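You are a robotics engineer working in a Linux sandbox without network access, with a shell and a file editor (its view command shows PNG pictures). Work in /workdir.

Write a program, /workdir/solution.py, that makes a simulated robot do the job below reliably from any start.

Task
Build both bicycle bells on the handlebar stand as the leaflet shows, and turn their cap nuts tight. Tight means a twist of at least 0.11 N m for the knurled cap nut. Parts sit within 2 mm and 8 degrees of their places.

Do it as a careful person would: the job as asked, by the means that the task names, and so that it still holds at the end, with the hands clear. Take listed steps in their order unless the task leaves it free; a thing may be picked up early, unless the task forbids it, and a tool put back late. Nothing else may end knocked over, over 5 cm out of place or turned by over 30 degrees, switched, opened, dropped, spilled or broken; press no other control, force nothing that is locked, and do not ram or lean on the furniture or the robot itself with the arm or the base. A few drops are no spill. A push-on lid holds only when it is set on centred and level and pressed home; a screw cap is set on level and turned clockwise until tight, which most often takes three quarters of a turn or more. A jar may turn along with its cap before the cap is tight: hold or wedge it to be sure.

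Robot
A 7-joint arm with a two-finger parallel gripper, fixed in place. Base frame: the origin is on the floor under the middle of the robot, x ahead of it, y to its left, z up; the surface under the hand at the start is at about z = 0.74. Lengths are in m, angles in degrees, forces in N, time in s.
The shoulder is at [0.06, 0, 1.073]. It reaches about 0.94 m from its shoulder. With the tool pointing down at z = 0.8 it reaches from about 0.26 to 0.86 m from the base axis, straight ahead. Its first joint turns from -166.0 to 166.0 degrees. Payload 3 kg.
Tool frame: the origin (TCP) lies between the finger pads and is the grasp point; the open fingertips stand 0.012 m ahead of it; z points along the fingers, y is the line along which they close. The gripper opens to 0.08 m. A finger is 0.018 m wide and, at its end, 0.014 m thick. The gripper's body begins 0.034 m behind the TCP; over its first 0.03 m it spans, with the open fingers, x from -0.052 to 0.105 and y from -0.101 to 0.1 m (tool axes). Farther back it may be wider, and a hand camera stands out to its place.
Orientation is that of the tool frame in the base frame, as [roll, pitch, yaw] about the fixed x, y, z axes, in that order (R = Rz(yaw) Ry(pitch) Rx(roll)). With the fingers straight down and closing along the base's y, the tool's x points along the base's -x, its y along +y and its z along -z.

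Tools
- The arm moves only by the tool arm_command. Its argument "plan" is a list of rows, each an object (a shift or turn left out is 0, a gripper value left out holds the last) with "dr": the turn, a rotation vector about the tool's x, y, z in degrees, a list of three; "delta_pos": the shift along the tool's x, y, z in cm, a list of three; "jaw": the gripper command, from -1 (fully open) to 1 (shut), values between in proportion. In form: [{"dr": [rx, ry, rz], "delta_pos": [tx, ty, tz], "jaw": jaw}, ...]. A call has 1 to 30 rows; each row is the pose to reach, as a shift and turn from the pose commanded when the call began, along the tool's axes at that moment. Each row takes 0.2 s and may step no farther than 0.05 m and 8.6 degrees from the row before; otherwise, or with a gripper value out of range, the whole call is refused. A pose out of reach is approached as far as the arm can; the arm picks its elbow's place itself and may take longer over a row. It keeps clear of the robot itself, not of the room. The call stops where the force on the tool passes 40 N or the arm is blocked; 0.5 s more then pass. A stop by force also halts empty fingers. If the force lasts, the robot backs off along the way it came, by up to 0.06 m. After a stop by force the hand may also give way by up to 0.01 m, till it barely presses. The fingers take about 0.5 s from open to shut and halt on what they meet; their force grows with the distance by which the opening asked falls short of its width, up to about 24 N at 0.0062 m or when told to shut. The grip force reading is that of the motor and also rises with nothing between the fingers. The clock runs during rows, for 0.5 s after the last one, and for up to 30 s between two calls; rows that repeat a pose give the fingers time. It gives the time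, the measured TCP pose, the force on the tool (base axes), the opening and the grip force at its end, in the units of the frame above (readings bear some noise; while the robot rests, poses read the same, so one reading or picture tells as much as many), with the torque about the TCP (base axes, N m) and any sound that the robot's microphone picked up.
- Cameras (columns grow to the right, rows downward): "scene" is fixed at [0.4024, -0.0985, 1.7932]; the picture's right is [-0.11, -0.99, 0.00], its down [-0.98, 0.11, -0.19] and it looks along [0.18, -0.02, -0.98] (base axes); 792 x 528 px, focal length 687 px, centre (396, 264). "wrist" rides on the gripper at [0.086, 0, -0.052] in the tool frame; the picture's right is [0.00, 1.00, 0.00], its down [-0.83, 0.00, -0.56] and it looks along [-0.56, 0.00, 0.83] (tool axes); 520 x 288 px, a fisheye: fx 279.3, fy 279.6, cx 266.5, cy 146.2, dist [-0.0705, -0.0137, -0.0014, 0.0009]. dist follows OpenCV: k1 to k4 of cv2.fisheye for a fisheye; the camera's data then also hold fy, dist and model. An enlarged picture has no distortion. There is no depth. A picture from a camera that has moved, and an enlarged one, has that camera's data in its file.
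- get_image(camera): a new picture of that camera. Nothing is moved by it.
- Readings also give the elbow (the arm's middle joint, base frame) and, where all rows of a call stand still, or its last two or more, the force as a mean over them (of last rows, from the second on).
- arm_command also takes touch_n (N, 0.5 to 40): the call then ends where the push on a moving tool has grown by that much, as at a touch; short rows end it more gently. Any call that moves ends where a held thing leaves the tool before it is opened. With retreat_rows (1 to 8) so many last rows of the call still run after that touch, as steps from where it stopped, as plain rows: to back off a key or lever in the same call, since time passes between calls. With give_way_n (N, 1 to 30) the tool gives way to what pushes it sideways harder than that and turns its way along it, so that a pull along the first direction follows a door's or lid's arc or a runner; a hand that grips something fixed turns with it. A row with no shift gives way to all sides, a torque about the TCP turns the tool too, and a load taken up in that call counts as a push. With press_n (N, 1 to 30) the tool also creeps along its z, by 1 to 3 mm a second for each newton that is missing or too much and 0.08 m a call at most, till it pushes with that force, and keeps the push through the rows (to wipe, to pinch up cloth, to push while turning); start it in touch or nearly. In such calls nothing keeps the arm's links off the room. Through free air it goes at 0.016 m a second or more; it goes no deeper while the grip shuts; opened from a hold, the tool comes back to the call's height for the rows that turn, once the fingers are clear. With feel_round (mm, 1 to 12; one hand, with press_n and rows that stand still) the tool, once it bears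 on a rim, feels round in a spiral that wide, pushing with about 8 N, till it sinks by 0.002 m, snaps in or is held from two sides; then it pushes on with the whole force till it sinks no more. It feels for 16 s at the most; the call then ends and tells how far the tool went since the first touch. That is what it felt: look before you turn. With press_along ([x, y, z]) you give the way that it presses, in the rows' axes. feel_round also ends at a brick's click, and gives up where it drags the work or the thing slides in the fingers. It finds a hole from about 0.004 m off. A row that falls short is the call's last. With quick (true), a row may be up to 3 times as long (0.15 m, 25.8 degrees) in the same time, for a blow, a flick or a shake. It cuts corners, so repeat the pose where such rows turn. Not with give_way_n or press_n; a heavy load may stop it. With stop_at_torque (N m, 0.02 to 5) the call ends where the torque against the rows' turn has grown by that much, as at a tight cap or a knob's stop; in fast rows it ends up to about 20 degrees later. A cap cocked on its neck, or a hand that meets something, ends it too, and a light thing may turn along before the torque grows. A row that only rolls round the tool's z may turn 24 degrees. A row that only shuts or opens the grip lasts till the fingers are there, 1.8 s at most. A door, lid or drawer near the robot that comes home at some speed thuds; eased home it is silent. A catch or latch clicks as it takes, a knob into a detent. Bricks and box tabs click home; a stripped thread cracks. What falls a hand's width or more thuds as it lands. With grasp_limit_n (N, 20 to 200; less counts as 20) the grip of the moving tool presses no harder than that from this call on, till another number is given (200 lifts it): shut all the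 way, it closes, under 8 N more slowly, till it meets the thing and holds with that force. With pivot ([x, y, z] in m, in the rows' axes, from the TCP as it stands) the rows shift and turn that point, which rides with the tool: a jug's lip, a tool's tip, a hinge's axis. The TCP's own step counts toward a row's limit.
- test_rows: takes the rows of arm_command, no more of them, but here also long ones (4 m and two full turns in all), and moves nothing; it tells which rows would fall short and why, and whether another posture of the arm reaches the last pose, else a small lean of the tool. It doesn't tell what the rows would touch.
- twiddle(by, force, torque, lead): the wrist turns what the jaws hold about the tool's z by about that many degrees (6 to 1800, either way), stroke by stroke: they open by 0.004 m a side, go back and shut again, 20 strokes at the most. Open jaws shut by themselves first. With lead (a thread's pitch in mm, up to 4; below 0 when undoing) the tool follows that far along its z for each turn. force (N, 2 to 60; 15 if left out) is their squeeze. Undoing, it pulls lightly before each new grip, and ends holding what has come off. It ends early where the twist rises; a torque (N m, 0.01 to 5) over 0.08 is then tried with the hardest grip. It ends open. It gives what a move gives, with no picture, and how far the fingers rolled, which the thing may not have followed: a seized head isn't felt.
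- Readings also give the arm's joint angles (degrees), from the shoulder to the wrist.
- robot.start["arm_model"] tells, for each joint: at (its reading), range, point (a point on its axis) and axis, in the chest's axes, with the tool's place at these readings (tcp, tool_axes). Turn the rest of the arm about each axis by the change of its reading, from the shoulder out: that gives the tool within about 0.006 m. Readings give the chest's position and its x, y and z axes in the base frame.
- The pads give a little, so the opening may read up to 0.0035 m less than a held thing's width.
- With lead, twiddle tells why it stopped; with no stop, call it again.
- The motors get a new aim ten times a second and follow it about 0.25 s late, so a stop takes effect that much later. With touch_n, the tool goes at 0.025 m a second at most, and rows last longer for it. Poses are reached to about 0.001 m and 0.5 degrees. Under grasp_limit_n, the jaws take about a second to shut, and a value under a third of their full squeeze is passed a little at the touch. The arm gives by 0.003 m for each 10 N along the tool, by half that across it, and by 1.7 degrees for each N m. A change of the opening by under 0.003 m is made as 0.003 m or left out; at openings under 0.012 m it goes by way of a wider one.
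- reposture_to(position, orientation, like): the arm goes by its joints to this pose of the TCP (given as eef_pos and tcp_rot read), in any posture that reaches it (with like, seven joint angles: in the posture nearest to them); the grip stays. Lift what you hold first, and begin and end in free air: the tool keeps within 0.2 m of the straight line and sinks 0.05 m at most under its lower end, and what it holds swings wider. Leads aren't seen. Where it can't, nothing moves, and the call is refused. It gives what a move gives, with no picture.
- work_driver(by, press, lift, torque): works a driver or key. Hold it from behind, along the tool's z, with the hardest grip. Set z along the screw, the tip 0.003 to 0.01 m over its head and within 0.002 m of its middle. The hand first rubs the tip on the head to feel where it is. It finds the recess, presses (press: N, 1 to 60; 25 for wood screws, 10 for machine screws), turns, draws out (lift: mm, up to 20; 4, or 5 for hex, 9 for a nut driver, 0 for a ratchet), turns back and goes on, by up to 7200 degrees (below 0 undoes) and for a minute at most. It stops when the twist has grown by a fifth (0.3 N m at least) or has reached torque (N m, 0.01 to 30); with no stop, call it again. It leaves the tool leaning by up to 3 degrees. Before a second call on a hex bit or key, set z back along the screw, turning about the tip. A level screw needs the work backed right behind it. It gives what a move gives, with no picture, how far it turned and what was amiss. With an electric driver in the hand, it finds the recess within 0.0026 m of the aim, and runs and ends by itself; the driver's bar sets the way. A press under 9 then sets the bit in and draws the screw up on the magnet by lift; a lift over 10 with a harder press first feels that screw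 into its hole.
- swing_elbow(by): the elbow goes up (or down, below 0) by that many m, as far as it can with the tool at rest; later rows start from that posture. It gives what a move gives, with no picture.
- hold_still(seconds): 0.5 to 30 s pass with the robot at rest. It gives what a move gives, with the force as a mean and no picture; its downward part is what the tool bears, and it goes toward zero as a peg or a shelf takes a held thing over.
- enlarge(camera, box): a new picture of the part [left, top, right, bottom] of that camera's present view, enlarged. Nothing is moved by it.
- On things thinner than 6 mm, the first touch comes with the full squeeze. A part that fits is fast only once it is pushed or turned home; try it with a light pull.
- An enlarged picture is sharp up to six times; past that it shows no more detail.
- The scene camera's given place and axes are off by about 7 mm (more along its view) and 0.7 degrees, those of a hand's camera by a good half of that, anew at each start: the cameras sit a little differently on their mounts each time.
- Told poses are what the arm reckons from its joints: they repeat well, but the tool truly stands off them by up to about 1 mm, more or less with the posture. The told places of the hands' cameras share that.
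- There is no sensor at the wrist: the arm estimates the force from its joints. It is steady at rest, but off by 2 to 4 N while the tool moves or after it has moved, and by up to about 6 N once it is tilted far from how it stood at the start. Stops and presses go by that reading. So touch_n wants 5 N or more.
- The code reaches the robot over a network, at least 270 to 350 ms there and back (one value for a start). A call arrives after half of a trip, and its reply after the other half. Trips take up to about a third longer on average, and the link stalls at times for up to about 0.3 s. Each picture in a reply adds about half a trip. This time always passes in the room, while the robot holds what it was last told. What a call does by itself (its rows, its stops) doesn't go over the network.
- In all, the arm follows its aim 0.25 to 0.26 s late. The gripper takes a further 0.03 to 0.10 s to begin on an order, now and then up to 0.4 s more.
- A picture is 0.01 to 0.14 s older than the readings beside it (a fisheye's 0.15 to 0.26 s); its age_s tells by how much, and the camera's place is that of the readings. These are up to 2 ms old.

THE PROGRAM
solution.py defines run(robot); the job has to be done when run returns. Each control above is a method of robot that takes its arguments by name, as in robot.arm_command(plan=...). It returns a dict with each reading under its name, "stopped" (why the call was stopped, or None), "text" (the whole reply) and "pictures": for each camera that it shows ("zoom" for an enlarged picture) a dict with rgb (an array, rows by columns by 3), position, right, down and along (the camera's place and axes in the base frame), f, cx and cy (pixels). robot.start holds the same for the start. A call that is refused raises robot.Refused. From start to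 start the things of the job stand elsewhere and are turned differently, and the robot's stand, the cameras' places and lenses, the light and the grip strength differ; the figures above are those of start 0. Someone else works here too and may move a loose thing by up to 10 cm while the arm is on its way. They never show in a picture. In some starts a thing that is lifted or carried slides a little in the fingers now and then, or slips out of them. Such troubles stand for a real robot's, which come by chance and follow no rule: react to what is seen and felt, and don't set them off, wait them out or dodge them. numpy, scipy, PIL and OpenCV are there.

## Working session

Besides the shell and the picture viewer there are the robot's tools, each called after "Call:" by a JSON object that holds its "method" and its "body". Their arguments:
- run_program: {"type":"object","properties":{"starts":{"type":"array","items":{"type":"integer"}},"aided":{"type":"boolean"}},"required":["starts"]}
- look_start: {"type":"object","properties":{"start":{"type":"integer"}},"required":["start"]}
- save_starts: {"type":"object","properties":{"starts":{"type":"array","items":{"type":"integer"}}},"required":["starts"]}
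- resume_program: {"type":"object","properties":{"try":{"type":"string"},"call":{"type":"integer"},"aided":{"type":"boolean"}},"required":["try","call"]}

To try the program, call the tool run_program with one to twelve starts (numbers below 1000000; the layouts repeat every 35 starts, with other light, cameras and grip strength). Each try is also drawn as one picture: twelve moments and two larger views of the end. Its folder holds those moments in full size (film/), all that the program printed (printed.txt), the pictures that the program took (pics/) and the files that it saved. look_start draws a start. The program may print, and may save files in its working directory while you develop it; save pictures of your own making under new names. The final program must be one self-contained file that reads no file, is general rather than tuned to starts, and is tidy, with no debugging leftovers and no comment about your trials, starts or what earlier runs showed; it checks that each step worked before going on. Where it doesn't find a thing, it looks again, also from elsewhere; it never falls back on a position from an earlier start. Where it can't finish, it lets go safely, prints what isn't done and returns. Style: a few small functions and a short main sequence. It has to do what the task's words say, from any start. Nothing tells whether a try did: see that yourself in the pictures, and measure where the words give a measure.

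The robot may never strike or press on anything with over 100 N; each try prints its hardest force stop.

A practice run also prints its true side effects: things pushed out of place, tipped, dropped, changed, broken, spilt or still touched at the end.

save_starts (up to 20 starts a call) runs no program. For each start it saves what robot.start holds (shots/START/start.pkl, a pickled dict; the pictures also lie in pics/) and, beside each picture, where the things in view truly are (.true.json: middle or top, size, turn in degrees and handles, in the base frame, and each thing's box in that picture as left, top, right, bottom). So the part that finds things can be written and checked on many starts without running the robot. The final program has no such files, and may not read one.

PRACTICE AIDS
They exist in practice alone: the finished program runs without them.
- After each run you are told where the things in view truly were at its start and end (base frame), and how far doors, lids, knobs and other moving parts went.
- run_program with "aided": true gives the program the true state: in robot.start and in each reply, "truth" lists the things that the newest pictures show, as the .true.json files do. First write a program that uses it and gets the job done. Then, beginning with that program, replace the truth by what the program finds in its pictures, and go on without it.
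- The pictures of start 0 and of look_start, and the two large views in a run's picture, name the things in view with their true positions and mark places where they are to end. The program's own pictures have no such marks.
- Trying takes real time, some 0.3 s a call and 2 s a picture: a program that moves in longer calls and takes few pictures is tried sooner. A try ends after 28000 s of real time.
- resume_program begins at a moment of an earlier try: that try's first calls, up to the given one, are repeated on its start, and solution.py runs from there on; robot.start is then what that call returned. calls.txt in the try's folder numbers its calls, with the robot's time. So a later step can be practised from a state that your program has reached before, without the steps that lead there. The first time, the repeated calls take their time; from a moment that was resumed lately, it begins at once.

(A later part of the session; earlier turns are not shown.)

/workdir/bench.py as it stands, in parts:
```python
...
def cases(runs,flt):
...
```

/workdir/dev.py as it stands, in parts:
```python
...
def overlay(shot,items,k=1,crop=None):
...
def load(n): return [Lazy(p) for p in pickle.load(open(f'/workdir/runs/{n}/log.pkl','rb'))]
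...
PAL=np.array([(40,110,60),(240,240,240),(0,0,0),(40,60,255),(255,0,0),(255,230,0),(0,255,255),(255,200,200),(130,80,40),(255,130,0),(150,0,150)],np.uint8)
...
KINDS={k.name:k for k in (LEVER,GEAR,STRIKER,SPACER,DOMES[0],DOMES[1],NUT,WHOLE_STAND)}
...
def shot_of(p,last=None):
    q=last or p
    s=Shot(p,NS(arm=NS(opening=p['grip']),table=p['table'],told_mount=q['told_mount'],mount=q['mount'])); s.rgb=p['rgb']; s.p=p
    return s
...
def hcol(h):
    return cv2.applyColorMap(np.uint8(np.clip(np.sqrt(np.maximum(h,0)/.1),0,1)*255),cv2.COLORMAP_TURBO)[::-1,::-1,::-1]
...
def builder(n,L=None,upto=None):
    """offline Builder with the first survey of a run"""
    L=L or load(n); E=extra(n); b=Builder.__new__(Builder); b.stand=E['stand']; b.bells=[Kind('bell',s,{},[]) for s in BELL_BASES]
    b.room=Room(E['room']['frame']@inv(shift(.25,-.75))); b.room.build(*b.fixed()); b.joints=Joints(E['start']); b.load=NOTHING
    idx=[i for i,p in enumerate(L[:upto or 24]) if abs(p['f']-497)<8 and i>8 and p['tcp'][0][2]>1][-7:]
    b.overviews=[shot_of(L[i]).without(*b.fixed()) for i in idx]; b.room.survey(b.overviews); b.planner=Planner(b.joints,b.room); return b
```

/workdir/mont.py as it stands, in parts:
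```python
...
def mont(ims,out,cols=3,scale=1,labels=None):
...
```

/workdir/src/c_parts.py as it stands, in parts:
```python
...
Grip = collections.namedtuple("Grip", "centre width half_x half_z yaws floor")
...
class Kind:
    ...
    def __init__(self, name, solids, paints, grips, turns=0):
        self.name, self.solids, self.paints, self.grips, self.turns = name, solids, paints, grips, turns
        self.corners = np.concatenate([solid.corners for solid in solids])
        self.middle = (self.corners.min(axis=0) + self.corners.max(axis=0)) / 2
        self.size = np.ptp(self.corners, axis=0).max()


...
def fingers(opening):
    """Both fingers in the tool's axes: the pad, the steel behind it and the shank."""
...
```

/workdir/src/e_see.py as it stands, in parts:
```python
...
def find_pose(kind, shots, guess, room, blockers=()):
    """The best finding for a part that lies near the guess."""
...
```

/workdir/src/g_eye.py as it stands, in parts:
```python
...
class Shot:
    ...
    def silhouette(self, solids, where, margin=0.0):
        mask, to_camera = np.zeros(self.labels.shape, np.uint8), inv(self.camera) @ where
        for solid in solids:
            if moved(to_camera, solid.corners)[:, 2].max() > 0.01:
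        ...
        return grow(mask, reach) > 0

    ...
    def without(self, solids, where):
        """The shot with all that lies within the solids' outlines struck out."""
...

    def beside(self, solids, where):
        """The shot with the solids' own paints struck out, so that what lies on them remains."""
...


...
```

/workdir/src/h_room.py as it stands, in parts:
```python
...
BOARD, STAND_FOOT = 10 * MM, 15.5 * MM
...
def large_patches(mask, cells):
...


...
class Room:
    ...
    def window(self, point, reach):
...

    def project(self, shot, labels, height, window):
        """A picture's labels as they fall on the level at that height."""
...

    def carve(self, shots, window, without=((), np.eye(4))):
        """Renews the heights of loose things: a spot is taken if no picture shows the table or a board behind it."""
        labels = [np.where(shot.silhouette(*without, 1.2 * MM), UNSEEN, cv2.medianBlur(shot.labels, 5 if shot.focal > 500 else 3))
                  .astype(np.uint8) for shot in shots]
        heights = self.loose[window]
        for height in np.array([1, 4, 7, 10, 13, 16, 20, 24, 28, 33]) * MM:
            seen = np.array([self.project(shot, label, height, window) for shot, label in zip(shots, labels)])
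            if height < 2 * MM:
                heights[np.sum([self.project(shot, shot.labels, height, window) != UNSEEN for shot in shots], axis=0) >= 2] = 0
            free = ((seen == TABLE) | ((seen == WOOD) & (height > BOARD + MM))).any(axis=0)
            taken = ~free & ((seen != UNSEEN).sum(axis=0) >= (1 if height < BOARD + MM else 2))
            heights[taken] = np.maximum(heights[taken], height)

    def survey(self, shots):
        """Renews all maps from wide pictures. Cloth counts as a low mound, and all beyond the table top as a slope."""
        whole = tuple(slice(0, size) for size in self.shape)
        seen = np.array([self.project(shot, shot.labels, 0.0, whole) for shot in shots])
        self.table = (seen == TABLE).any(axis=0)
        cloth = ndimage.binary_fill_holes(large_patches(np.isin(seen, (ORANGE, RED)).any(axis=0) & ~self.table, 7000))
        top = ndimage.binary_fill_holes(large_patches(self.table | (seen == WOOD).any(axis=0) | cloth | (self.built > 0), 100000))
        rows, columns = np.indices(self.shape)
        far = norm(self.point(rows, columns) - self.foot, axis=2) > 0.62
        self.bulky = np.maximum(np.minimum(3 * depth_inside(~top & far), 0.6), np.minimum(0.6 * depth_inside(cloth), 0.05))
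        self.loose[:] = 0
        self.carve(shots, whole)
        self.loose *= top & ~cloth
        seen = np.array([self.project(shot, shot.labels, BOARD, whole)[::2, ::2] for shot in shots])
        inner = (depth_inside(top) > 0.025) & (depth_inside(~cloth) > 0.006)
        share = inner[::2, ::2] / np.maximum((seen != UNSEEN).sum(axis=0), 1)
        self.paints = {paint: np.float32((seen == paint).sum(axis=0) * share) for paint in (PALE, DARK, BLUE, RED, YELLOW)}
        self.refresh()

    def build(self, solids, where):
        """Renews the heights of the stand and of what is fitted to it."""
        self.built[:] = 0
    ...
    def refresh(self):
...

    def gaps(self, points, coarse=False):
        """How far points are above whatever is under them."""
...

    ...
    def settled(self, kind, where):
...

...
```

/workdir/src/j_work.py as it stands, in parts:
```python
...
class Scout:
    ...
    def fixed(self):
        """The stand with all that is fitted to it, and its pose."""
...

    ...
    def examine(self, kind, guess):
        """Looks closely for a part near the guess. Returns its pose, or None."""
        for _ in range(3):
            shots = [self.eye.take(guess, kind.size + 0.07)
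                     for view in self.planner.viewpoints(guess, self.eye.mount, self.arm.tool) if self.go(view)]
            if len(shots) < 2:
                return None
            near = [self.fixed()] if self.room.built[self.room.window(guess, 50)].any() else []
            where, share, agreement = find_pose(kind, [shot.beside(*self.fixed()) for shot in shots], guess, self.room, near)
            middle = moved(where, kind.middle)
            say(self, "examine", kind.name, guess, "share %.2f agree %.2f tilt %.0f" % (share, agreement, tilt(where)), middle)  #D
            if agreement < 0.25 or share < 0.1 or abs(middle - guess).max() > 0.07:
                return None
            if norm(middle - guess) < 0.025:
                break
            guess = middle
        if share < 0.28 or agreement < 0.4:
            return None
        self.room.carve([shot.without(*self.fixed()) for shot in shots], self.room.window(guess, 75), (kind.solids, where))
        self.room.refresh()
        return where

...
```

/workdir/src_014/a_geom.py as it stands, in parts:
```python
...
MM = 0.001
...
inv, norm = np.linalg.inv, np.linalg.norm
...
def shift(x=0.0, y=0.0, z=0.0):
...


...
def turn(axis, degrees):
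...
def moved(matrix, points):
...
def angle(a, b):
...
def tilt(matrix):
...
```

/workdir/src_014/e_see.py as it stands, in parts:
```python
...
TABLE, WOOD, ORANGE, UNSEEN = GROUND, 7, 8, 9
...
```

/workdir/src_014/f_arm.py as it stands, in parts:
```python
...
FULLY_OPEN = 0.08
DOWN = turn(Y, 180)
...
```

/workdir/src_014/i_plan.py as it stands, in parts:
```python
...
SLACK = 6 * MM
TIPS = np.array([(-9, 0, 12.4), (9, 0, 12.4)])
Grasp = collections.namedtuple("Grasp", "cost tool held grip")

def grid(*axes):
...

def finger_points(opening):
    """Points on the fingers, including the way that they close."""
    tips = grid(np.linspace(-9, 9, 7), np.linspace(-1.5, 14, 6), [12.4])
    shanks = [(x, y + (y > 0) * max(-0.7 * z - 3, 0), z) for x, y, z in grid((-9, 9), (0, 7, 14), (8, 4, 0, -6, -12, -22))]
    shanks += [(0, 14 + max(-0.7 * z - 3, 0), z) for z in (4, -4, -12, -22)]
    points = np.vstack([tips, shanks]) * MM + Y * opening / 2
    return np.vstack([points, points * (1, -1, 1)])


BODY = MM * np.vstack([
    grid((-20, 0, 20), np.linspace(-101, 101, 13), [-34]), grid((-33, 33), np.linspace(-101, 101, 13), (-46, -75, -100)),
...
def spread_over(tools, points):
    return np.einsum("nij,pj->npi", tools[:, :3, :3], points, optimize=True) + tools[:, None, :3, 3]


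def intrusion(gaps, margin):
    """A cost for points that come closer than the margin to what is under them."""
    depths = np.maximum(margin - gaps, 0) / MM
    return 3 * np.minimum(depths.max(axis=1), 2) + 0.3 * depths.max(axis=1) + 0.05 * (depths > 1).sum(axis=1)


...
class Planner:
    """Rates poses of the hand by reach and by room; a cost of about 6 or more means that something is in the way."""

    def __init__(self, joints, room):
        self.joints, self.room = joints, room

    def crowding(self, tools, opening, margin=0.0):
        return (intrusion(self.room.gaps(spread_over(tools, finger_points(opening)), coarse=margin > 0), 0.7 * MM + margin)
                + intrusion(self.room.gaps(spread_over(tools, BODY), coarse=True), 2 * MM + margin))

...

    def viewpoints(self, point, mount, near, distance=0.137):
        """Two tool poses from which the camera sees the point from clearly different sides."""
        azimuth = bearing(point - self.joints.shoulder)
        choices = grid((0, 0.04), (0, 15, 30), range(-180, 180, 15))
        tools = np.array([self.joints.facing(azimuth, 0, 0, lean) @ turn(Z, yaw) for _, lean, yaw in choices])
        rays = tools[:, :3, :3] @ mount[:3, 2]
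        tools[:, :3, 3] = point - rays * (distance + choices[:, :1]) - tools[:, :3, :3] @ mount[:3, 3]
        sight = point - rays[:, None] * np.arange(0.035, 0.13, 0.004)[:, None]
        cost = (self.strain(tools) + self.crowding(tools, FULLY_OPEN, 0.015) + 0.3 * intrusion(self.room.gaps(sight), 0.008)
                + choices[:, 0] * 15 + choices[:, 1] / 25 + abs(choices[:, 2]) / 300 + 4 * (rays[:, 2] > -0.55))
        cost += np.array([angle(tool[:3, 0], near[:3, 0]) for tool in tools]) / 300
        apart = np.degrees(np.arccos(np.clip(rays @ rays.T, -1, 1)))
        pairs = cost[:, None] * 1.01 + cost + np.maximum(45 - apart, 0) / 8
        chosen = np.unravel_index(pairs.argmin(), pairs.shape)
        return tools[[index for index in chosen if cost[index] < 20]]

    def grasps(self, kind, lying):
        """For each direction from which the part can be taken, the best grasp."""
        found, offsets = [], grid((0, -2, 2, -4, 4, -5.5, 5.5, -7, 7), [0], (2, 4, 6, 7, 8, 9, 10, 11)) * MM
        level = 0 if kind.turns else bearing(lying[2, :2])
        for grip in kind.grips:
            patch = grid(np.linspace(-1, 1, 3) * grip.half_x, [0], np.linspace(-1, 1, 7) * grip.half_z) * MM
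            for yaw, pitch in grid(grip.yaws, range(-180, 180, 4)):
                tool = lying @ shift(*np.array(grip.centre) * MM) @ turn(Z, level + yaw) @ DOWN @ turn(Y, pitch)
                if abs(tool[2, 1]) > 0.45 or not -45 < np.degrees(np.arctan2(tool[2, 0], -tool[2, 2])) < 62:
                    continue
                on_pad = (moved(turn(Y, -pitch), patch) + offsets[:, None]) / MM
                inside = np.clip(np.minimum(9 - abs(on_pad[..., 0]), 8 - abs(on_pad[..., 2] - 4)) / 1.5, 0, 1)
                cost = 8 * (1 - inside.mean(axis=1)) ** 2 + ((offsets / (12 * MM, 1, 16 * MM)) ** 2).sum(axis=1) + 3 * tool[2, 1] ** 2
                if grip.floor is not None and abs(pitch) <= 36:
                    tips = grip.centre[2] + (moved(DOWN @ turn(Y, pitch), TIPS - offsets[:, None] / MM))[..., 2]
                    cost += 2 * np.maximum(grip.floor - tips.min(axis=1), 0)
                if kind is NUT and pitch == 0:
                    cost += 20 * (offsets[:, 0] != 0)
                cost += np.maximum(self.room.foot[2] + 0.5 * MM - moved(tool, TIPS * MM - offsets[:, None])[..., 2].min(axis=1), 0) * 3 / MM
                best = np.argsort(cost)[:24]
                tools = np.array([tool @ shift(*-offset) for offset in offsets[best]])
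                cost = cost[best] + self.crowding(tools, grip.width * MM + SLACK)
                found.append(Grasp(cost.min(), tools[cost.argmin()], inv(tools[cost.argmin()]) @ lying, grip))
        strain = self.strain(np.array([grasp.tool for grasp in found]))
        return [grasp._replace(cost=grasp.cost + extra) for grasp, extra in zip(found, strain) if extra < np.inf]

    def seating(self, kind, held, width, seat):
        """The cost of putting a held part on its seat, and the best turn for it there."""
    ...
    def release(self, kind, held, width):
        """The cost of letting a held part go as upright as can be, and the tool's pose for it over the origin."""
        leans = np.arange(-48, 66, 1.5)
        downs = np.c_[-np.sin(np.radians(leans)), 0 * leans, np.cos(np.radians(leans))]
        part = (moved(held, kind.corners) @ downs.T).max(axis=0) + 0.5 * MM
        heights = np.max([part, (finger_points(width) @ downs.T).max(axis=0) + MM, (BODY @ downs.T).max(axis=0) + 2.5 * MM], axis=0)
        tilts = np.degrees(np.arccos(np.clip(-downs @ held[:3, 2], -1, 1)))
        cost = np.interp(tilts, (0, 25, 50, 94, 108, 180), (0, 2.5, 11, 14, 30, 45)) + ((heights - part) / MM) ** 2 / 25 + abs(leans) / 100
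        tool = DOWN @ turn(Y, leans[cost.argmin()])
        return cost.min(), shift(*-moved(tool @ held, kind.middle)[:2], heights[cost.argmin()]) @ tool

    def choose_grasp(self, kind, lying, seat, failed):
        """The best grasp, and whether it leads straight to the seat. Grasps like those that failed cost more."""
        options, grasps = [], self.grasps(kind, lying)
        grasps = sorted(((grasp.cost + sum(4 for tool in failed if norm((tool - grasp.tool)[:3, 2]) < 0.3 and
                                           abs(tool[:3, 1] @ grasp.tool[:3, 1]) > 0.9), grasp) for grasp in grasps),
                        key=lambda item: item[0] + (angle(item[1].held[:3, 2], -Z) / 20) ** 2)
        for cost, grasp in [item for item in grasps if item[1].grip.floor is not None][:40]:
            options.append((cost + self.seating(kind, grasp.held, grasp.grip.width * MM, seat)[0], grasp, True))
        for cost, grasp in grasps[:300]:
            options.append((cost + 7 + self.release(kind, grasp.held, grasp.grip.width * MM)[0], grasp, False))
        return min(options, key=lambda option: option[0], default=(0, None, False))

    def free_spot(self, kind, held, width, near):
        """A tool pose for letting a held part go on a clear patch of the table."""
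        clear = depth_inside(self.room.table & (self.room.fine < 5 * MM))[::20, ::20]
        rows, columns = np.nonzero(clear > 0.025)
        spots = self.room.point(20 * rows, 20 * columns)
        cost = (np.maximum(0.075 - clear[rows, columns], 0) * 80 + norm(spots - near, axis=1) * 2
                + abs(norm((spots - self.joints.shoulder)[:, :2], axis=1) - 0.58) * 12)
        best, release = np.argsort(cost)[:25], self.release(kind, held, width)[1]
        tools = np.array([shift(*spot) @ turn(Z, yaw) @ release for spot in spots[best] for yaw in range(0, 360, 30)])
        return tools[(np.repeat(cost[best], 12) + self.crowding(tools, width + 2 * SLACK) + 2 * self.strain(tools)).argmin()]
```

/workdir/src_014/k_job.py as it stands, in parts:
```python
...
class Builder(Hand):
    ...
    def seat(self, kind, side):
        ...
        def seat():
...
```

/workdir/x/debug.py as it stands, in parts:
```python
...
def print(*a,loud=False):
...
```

```bash
cd /workdir && export OMP_NUM_THREADS=1 OPENBLAS_NUM_THREADS=1 && cat > ed.py <<'E'
def sub(f,a,b):
    f='/workdir/src/'+f if not f.startswith('/') else f
    s=open(f).read(); assert s.count(a)==1,(f,s.count(a),a); open(f,'w').write(s.replace(a,b))
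def between(f,a,b,new):
    f='/workdir/src/'+f; s=open(f).read(); i=s.index(a); j=s.index(b,i) if b else len(s); open(f,'w').write(s[:i]+new+s[j:])
E
python - <<'E'
from ed import *
between('i_plan.py','def finger_points','BODY =','''def finger_points(opening):
    """Points on the fingers, including the way that they close; for one opening or for several."""
    tips = grid(np.linspace(-9, 9, 7), np.linspace(-1.5, 14, 6), [12.4])
    shanks = [(x, y + (y > 0) * max(-0.7 * z - 3, 0), z) for x, y, z in grid((-9, 9), (0, 7, 14), (8, 4, 0, -6, -12, -22))]
    shanks += [(0, 14 + max(-0.7 * z - 3, 0), z) for z in (4, -4, -12, -22)]
    points = np.vstack([tips, shanks]) * MM + Y * np.asarray(opening)[..., None, None] / 2
    return np.concatenate([points, points * (1, -1, 1)], axis=-2)


''')
sub('i_plan.py','''    return np.einsum("nij,pj->npi", tools[:, :3, :3], points, optimize=True) + tools[:, None, :3, 3]''','''    return points @ tools[:, :3, :3].transpose(0, 2, 1) + tools[:, None, :3, 3]''')
sub('i_plan.py','''    return 3 * np.minimum(depths.max(axis=1), 2) + 0.3 * depths.max(axis=1) + 0.05 * (depths > 1).sum(axis=1)''','''    return 3 * depths.max(axis=1) + 0.05 * (depths > 1).sum(axis=1)''')
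sub('i_plan.py','''Grasp = collections.namedtuple("Grasp", "cost tool held grip")''','''BLOCKED = 22
Grasp = collections.namedtuple("Grasp", "cost tool held grip")''')
sub('i_plan.py','''    """Rates poses of the hand by reach and by room; a cost of about 6 or more means that something is in the way."""''','''    """Rates poses of the hand by reach and by room; each millimetre that something is in the way costs 3."""''')
sub('i_plan.py','''    def viewpoints(self, point, mount, near, distance=0.137):
        """Two tool poses from which the camera sees the point from clearly different sides."""''','''    def viewpoints(self, point, size, mount, near, distance=0.137):
        """Two tool poses from which the camera sees a thing at the point from clearly different sides."""''')
sub('i_plan.py','''        sight = point - rays[:, None] * np.arange(0.035, 0.13, 0.004)[:, None]
        cost = (self.strain(tools) + self.crowding(tools, FULLY_OPEN, 0.015) + 0.3 * intrusion(self.room.gaps(sight), 0.008)
                + choices[:, 0] * 15 + choices[:, 1] / 25 + abs(choices[:, 2]) / 300 + 4 * (rays[:, 2] > -0.55))
''','''        sight = point - rays[:, None] * np.arange(0.03, 0.13, 0.003)[:, None]
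        hiding = np.mean([self.room.gaps(sight + 0.4 * size * side).min(axis=1) < 2 * MM for side in grid((-1, 0, 1), (-1, 0, 1), [0])], axis=0)
        cost = (self.strain(tools) + self.crowding(tools, FULLY_OPEN, 0.015) + 8 * hiding
                + choices[:, 0] * 15 + choices[:, 1] / 25 + abs(choices[:, 2]) / 300 + 4 * (rays[:, 2] > -0.55))
''')
sub('i_plan.py','if cost[index] < 20]]','if cost[index] < BLOCKED + 8]]')
sub('i_plan.py','''        strain = self.strain(np.array([grasp.tool for grasp in found]))
        return [grasp._replace(cost=grasp.cost + extra) for grasp, extra in zip(found, strain) if extra < np.inf]
''','''        return self.feasible(found)

    def grabs(self, kind, lying):
        """Rough grasps for a part in a tight place: the pads close on whatever of it comes between them."""
        points, found = moved(lying, kind.surface), []
        for yaw, lean, roll in grid(range(0, 360, 15), range(-36, 61, 12), (0, -12, 12)):
            axes = turn(Z, yaw) @ DOWN @ turn(Y, lean) @ turn(X, roll)
            x, y, z = (points @ axes[:3, :3]).T
            for middle, depth in grid(np.linspace(x.min() + 3 * MM, x.max() - 3 * MM, int(np.ptp(x) / (7 * MM)) + 2), MM * np.array([4, 7, 11])):
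                tip = z[abs(x - middle) < 9 * MM].min() + depth
                inside = np.flatnonzero((abs(x - middle) < 9 * MM) & (z < tip))
                ends = inside[[y[inside].argmin(), y[inside].argmax()]]
                centre = y[ends].mean()
                width = 2 * abs(y[(abs(x - middle) < 16 * MM) & (z < tip + 4 * MM)] - centre).max()
                if np.ptp(y[ends]) > 5 * MM and width + SLACK < FULLY_OPEN:
                    slippery = (abs(x[ends] - middle) > 8 * MM).sum() + 2 * (z[ends] > tip - MM).sum()
                    tool = axes @ shift(middle, centre, tip - 10.8 * MM)
                    cost = slippery + 12 * MM / depth + abs(roll) / 10 + (abs(np.ptp(x[ends])) + width - np.ptp(y[ends])) / (8 * MM)
                    found.append(Grasp(cost, tool, inv(tool) @ lying, Grip(None, width / MM, 0, 0, (), None)))
        crowding = self.crowding(np.array([grasp.tool for grasp in found]), np.array([grasp.grip.width * MM + SLACK for grasp in found]))
        return self.feasible([grasp._replace(cost=grasp.cost + extra) for grasp, extra in zip(found, crowding)])

    def feasible(self, grasps):
        """Those of the grasps that are within reach and not blocked, with the posture's cost added."""
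        grasps = [grasp for grasp in grasps if grasp.cost < BLOCKED]
        strain = self.strain(np.array([grasp.tool for grasp in grasps])) if grasps else []
        return [grasp._replace(cost=grasp.cost + extra) for grasp, extra in zip(grasps, strain) if grasp.cost + extra < BLOCKED]
''')
sub('i_plan.py','(0, 2.5, 11, 14, 30, 45)','(0, 2.5, 8, 10, 18, 21)')
between('i_plan.py','    def choose_grasp','    def free_spot','''    def choose_grasp(self, kind, lying, seat, failed):
        """The best grasp, and whether it leads straight to the seat. Grasps like those that failed cost more."""
        def ranked(grasps):
            costs = [grasp.cost + sum(6 for tool in failed if norm((tool - grasp.tool)[:3, 2]) < 0.3 and abs(tool[:3, 1] @ grasp.tool[:3, 1]) > 0.9)
                     for grasp in grasps]
            return sorted(zip(costs, grasps), key=lambda item: item[0] + min(angle(item[1].held[:3, 2], -Z) / 20, 3) ** 2)

        def to_table(grasps, extra):
            return [(cost + extra + self.release(kind, grasp.held, grasp.grip.width * MM)[0], grasp, False) for cost, grasp in grasps[:300]]

        grasps = ranked(self.grasps(kind, lying))
        options = to_table(grasps, 7) + [(cost + self.seating(kind, grasp.held, grasp.grip.width * MM, seat)[0], grasp, True)
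                                         for cost, grasp in [item for item in grasps if item[1].grip.floor is not None][:40]]
        if min((option[0] for option in options), default=np.inf) > 14:
            options += to_table(ranked(self.grabs(kind, lying)), 10)
        return min(options, key=lambda option: option[0], default=(0, None, False))

''')
sub('b_solid.py','''        self.middle = (self''','''        self.surface = np.concatenate([self.corners] + [solid.creases[::3, :3] for solid in solids])
        self.middle = (self''')
sub('j_work.py','viewpoints(guess, self.eye.mount','viewpoints(guess, kind.size, self.eye.mount')
E
cat > t3.py <<'E'
"""t3.py RUN:idx[,idx] : offline examine + choose_grasp, draws the fingers on the map"""
from bench import *
ims=[];names=[]
for a in sys.argv[1:]:
    r,ids=a.split(':'); L=load(r); b=builder(r,L); room=b.room
    for c in cases([r],'.'):
        if str(c[1]) not in ids.split(','): continue
        shots=[shot_of(L[j]) for j in (c[1]-1,c[1])]; k=KINDS[c[2]]
        f=find_pose(k,[s.beside(*b.fixed()) for s in shots],c[3],room,[b.fixed()])
        room.carve([s.without(*b.fixed()) for s in shots],room.window(c[3],75),(k.solids,f.where)); room.refresh()
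        t=time.time(); ly=room.settled(k,f.where)
        cost,g,direct=b.planner.choose_grasp(k,ly,b.seat(k,1),[])
        if g is None: print(r,c[1],'none'); continue
        cr=b.planner.crowding(g.tool[None],g.grip.width*MM+SLACK)[0]
        print(r,c[1],k.name,'tilt %.0f cost %.1f own %.1f crowd %.1f'%(tilt(ly),cost,g.cost,cr),direct,'rough' if g.grip.centre is None else '','w %.0f lean %.0f pitch %.0f ytilt %.0f'%(g.grip.width,180-tilt(g.tool),angle(g.held[:3,2],-Z),np.degrees(np.arcsin(g.tool[2,1]))),'release tilt %.0f'%tilt(b.planner.release(k,g.held,g.grip.width*MM)[1]@g.held),'%.1fs'%(time.time()-t))
        w=room.window(moved(ly,k.middle),50); K=4
        im=cv2.resize(cv2.applyColorMap(np.uint8(np.clip(np.sqrt(room.fine[w]/.1),0,1)*255),cv2.COLORMAP_TURBO)[...,::-1],None,fx=K,fy=K,interpolation=cv2.INTER_NEAREST)
        def dots(P,col):
            l=moved(inv(room.frame),P)/MM
            for p in l: cv2.circle(im,(int((p[1]-w[1].start+.5)*K),int((p[0]-w[0].start+.5)*K)),1,col,-1)
        dots(moved(ly,k.surface),(255,255,255)); P=moved(g.tool,finger_points(g.grip.width*MM+SLACK)); dots(P,(255,0,255)); dots(P[room.gaps(P)<0],(255,0,0))
        s=shots[0]; ims+=[np.ascontiguousarray(im[::-1,::-1]),cv2.resize(overlay(s,[(k.solids,inv(s.camera)@f.where,[]),(fingers(g.grip.width*MM+SLACK),inv(s.camera)@g.tool,[])]),(400,400),interpolation=cv2.INTER_AREA)]; names+=[f'{r[9:]} {c[1]}','']
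mont(ims,'v/m.png',4,1,names)
E
python t3.py 014_start0:40 014_start21:25,43 014_start25:48,57 014_start5:59 014_start18:75 014_start3:71
```

```text
Traceback (most recent call last):
  File "<stdin>", line 78, in <module>
  File "/workdir/ed.py", line 3, in sub
    s=open(f).read(); assert s.count(a)==1,(f,s.count(a),a); open(f,'w').write(s.replace(a,b))
                             ^^^^^^^^^^^^^
AssertionError: ('/workdir/src/b_solid.py', 0, '        self.middle = (self')
Traceback (most recent call last):
  File "/workdir/t3.py", line 12, in <module>
    cost,g,direct=b.planner.choose_grasp(k,ly,b.seat(k,1),[])
                  ~~~~~~~~~~~~~~~~~~~~~~^^^^^^^^^^^^^^^^^^^^^
  File "/workdir/src/i_plan.py", line 176, in choose_grasp
    options += to_table(ranked(self.grabs(kind, lying)), 10)
                               ~~~~~~~~~~^^^^^^^^^^^^^
  File "/workdir/src/i_plan.py", line 115, in grabs
    points, found = moved(lying, kind.surface), []
                                 ^^^^^^^^^^^^
AttributeError: 'Kind' object has no attribute 'surface'
```

```bash
cd /workdir && export OMP_NUM_THREADS=1 OPENBLAS_NUM_THREADS=1 && python - <<'E'
from ed import *
sub('c_parts.py','''        self.middle = (self''','''        self.surface = np.concatenate([self.corners] + [solid.creases[::3, :3] for solid in solids])
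        self.middle = (self''') if 'self.middle = (self' in open('src/c_parts.py').read() else print('not in c')
sub('j_work.py','viewpoints(guess, self.eye.mount','viewpoints(guess, kind.size, self.eye.mount')
E
python t3.py 014_start0:40 014_start21:25,43 014_start25:48,57 014_start5:59 014_start18:75 014_start3:71
```

```text
014_start0 40 thumb lever tilt 166 cost 30.8 own 1.8 crowd 0.0 False rough w 20 lean 12 pitch 173 ytilt 0 release tilt 115 1.1s
014_start21 25 thumb lever tilt 34 cost 14.5 own 2.1 crowd 0.0 False rough w 14 lean 36 pitch 69 ytilt 0 release tilt 19 1.8s
014_start21 43 thumb lever tilt 0 cost 18.0 own 6.7 crowd 0.0 False rough w 17 lean 27 pitch 26 ytilt -11 release tilt 11 1.1s
014_start25 48 striker tilt 17 cost 9.4 own 8.9 crowd 3.1 True  w 12 lean 12 pitch 12 ytilt 12 release tilt 0 0.9s
014_start25 57 striker tilt 180 cost 29.5 own 6.4 crowd 1.3 False  w 44 lean 28 pitch 152 ytilt 0 release tilt 100 1.0s
014_start5 59 striker tilt 20 cost 10.0 own 9.8 crowd 7.3 True  w 12 lean 17 pitch 4 ytilt -10 release tilt 1 0.9s
014_start18 75 none
014_start3 71 striker tilt 18 cost 7.5 own 6.8 crowd 2.8 True  w 12 lean 7 pitch 16 ytilt -7 release tilt 1 0.9s
```

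View /workdir/v/m.png

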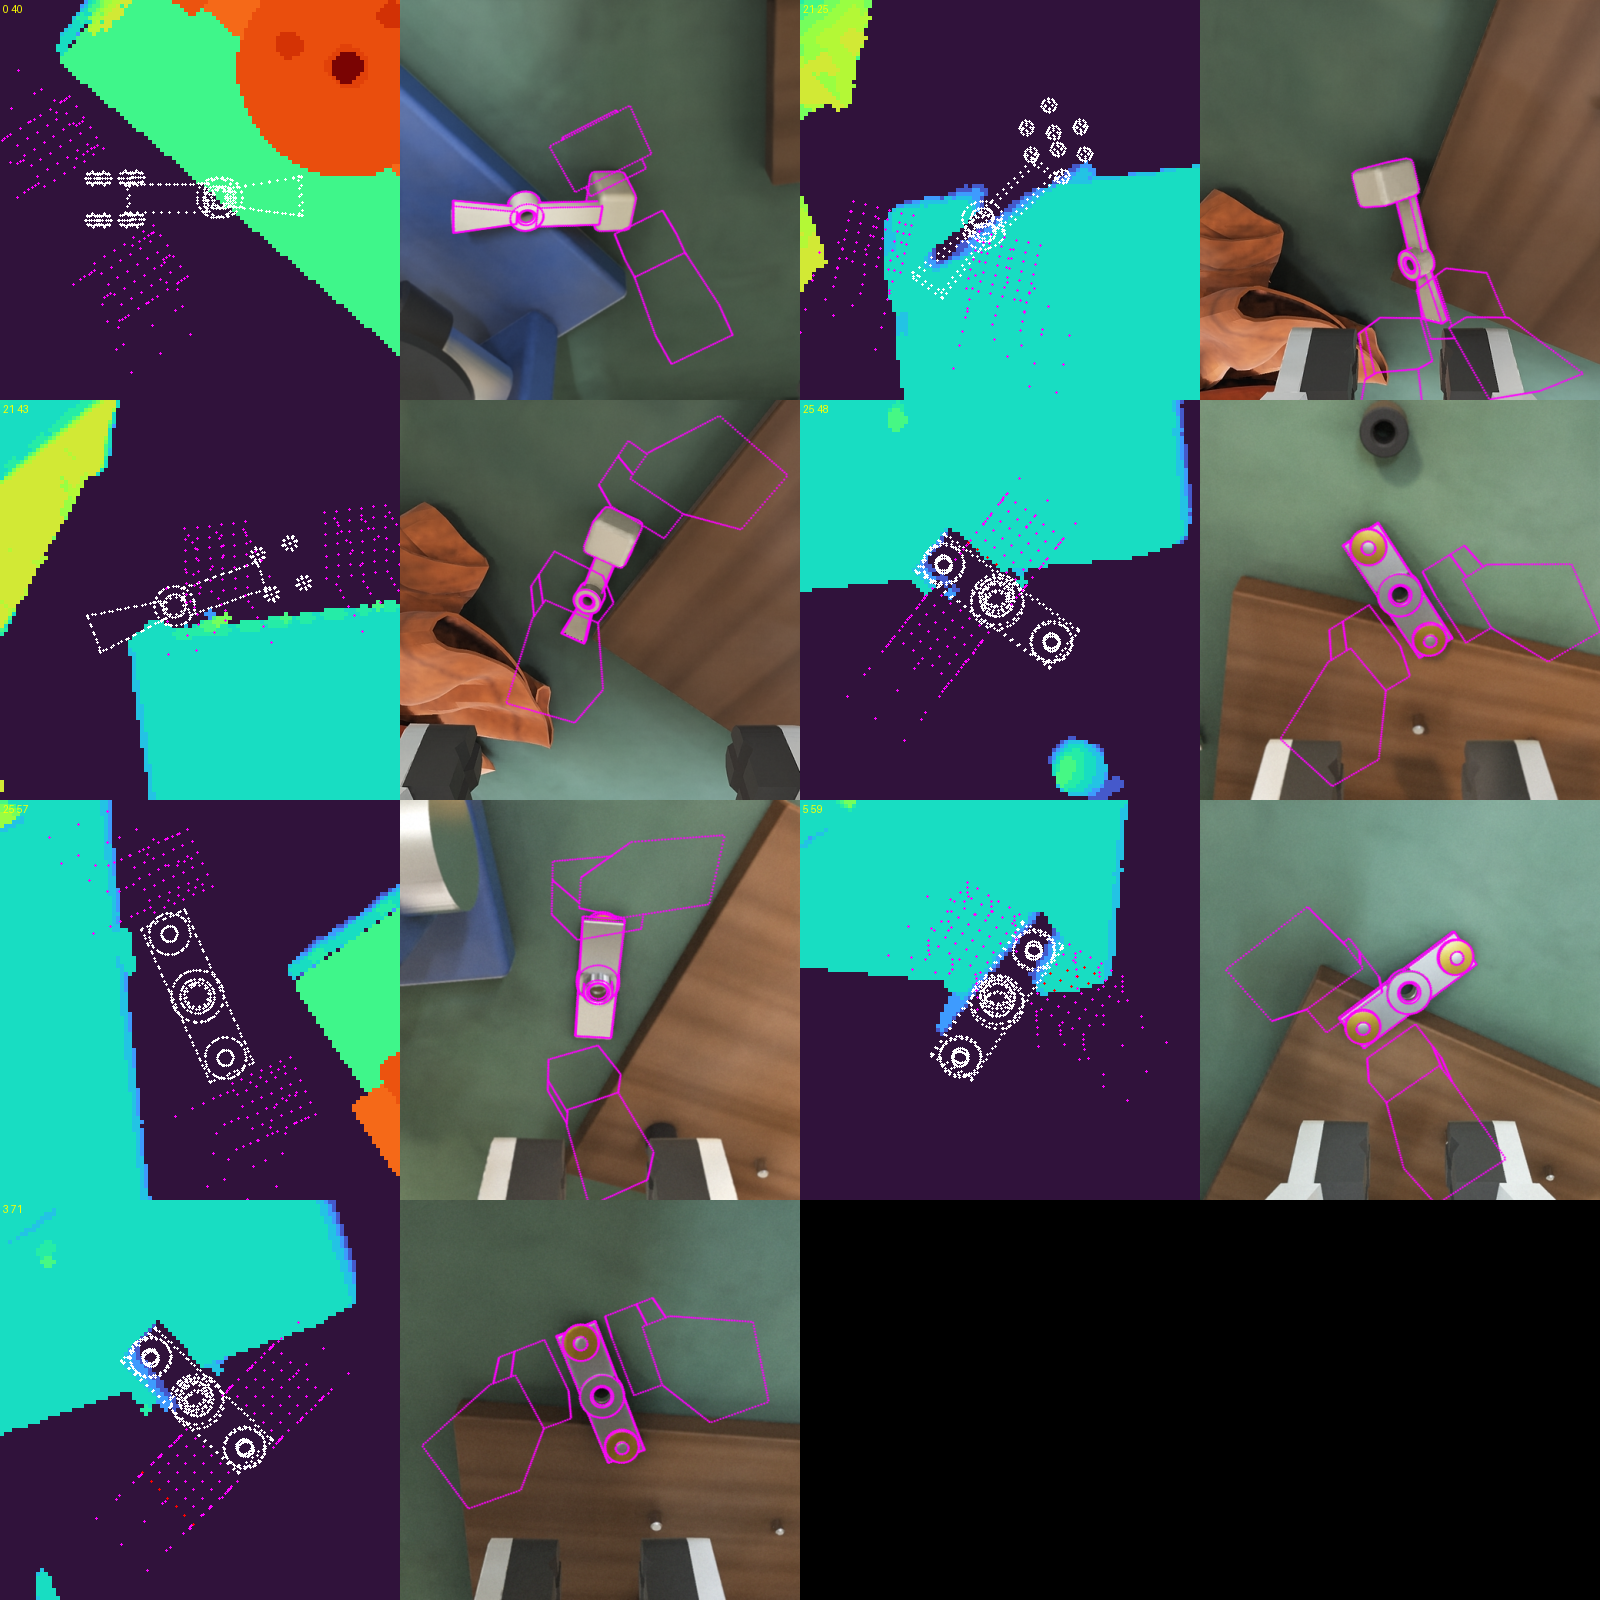

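```bash
cd /workdir && grep -A8 "#75 examine" runs/014_start18/trace.txt | cut -c1-130
```

```text
 396 #75 examine spacer [0.327 0.689 0.75 ] share 0.57 agree 0.78 tilt 3 [0.328 0.69  0.743]
 396 #75  grasp cost 10.8 own 10.6 True w 12 lean 10 pitch 8 [-7.  0. 10.]
 401 #76  pre-grasp share 0.68 [0.6 0.1 0.3]
 406 #76  down miss [0.5 0.3 0.5] F [-0.5  0.6 -0.4]
 407 #76  gripped 10.9 F [-0.4  0.8 -0.3]
 410 #77  in hand share 0.86 [0.1 0.  0.2] [-0.7 -2.1 -0.2]
 410 #77  seating cost 0.3
 418 #78  in hand share 0.84 [ 0. -0. -0.] [-0.  -0.1 -0.4]
 418 #79  bell share 0.61 [-0.3  0.1  0.1]
```

```bash
cd /workdir && export OMP_NUM_THREADS=1 OPENBLAS_NUM_THREADS=1 && cat > t4.py <<'E'
from bench import *
r,i=sys.argv[1].split(':'); L=load(r); b=builder(r,L); room=b.room
c=[c for c in cases([r],'.') if c[1]==int(i)][0]; k=KINDS[c[2]]
shots=[shot_of(L[j]) for j in (c[1]-1,c[1])]
f=find_pose(k,[s.beside(*b.fixed()) for s in shots],c[3],room,[b.fixed()])
def m(h): return cv2.resize(np.ascontiguousarray(hcol(h[room.window(c[3],100)])),(400,400),interpolation=cv2.INTER_NEAREST)
ims=[m(room.loose),m(room.bulky)]
room.carve([s.without(*b.fixed()) for s in shots],room.window(c[3],75),(k.solids,f.where)); room.refresh()
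ims+=[m(room.loose),m(room.fine)]+[cv2.resize(x,(400,400)) for s in shots for x in (s.rgb,PAL[s.labels])]
mont(ims,'v/m.png',4)
E
python t4.py 014_start18:75
```

```text
(no output)
```

View /workdir/v/m.png

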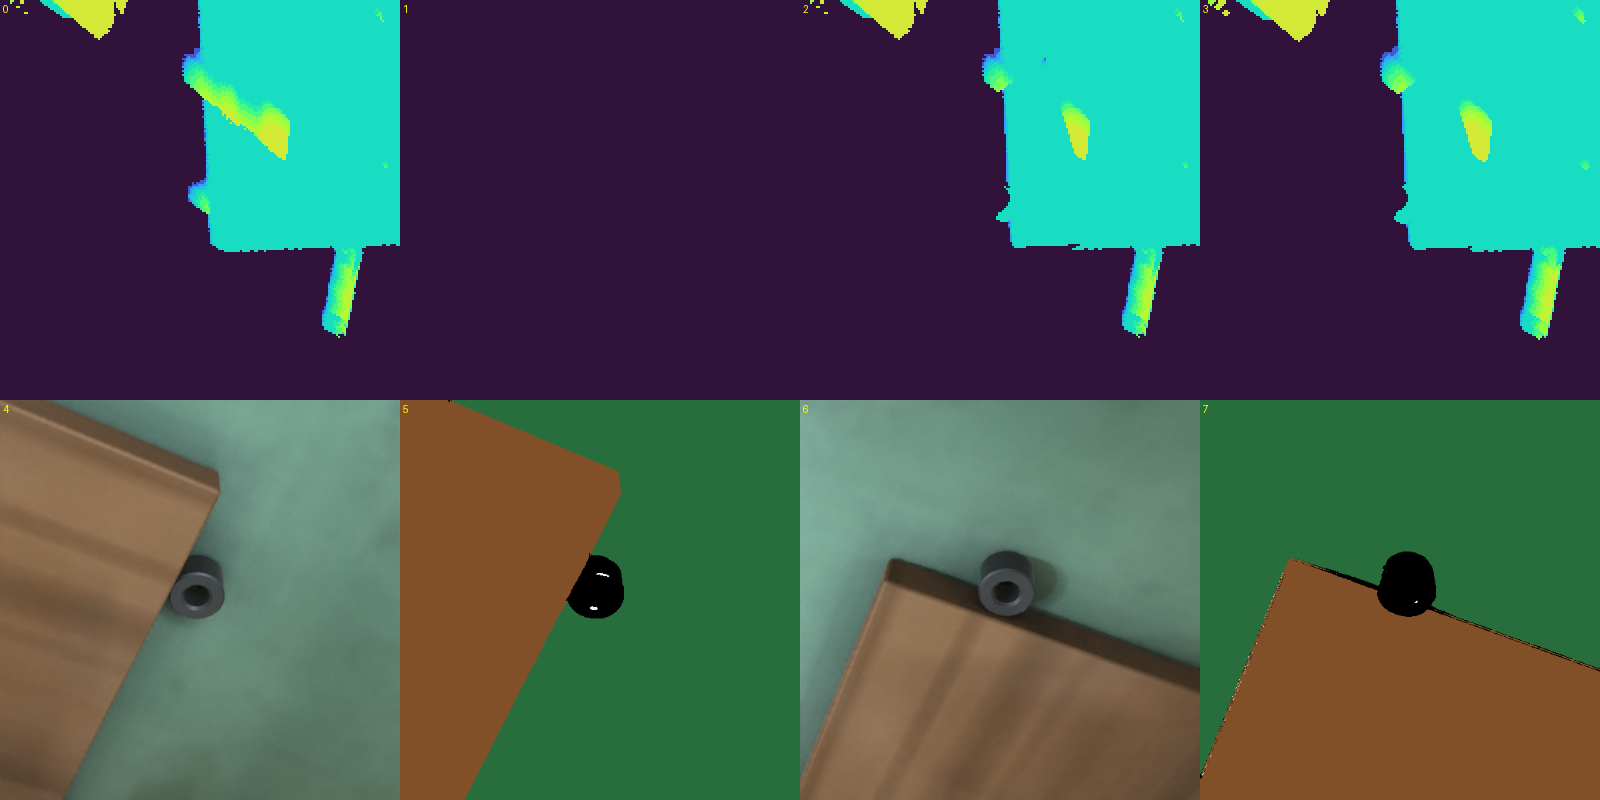

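```bash
cd /workdir && export OMP_NUM_THREADS=1 OPENBLAS_NUM_THREADS=1 && python - <<'E'
from ed import *
between('h_room.py','    def carve(','    def survey(','''    def carve(self, shots, window, without=((), np.eye(4))):
        """Renews the heights of loose things: a spot is taken if no picture shows the table or a board behind it."""
        labels = [np.where(shot.silhouette(*without, 1.2 * MM), UNSEEN, cv2.medianBlur(shot.labels, 5 if shot.focal > 500 else 3))
                  .astype(np.uint8) for shot in shots]
        taken, maybe = np.zeros((2, *self.loose[window].shape), np.float32)
        for height in np.array([1, 4, 7, 10, 13, 16, 20, 24, 28, 33]) * MM:
            seen = np.array([self.project(shot, label, height, window) for shot, label in zip(shots, labels)])
            free = ((seen == TABLE) | ((seen == WOOD) & (height > BOARD + MM))).any(axis=0)
            maybe[~free] = height
            taken[~free & (((seen != UNSEEN) & (seen != WOOD)).sum(axis=0) >= (1 if height < BOARD + MM else 2))] = height
        views = np.sum([self.project(shot, shot.labels, 0.0, window) != UNSEEN for shot in shots], axis=0)
        self.loose[window] = np.maximum(taken, np.minimum(self.loose[window], maybe) * (views < 2))

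''')
between('h_room.py','        self.loose[:] = 0\n','        inner =','''        self.loose[:] = 0
        self.carve(shots, whole)
        self.loose *= top & ~cloth
        wood = seen == WOOD
        seen = np.array([self.project(shot, shot.labels, BOARD, whole) for shot in shots])
        boards = large_patches((wood & (seen == WOOD)).any(axis=0) & ~self.table & ~cloth, 5000)
        for border in cv2.findContours(np.uint8(boards), cv2.RETR_EXTERNAL, cv2.CHAIN_APPROX_SIMPLE)[0]:
            rectangle_cells = cv2.fillConvexPoly(np.zeros(self.shape, np.uint8), np.int32(16 * cv2.boxPoints(cv2.minAreaRect(border))), 1, shift=4)
            self.bulky = np.maximum(self.bulky, BOARD * (rectangle_cells & ~self.table))
        seen = seen[:, ::2, ::2]
''')
sub('i_plan.py','BLOCKED = 22','BLOCKED = 45')
sub('i_plan.py','if cost[index] < BLOCKED + 8]]','if cost[index] < 30]]')
E
python t3.py 014_start21:25,43 014_start25:48,57 014_start5:59,69 014_start18:75 014_start3:71
```

```text
014_start21 25 thumb lever tilt 34 cost 14.5 own 2.1 crowd 0.0 False rough w 14 lean 36 pitch 69 ytilt 0 release tilt 19 2.1s
014_start21 43 thumb lever tilt 0 cost 18.0 own 6.7 crowd 0.0 False rough w 17 lean 27 pitch 26 ytilt -11 release tilt 11 1.6s
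014_start25 48 striker tilt 17 cost 9.3 own 8.8 crowd 3.0 True  w 12 lean 12 pitch 12 ytilt 12 release tilt 0 0.9s
014_start25 57 striker tilt 180 cost 29.5 own 6.4 crowd 1.3 False  w 44 lean 28 pitch 152 ytilt 0 release tilt 100 1.4s
014_start5 59 striker tilt 20 cost 6.3 own 6.2 crowd 3.7 True  w 12 lean 20 pitch 0 ytilt -10 release tilt 0 0.9s
014_start5 69 spacer tilt 89 cost 16.5 own 5.2 crowd 3.6 False  w 12 lean 9 pitch 80 ytilt -0 release tilt 28 1.9s
014_start18 75 spacer tilt 3 cost 26.4 own 26.3 crowd 23.8 True  w 12 lean 2 pitch 4 ytilt 1 release tilt 0 2.0s
014_start3 71 striker tilt 18 cost 7.5 own 6.8 crowd 2.8 True  w 12 lean 7 pitch 16 ytilt -7 release tilt 1 0.9s
```

```bash
cd /workdir && export OMP_NUM_THREADS=1 OPENBLAS_NUM_THREADS=1 && python t3.py 014_start18:75 014_start5:69 && cp v/m.png v/m0.png && python t4.py 014_start18:75 && python -c "
import cv2,numpy as np
a=cv2.imread('v/m0.png');b=cv2.imread('v/m.png')[:400];cv2.imwrite('v/m.png',np.vstack([a[:400],b]))"
```

```text
014_start18 75 spacer tilt 3 cost 26.4 own 26.3 crowd 23.8 True  w 12 lean 2 pitch 4 ytilt 1 release tilt 0 2.1s
014_start5 69 spacer tilt 89 cost 16.5 own 5.2 crowd 3.6 False  w 12 lean 9 pitch 80 ytilt -0 release tilt 28 1.8s
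```

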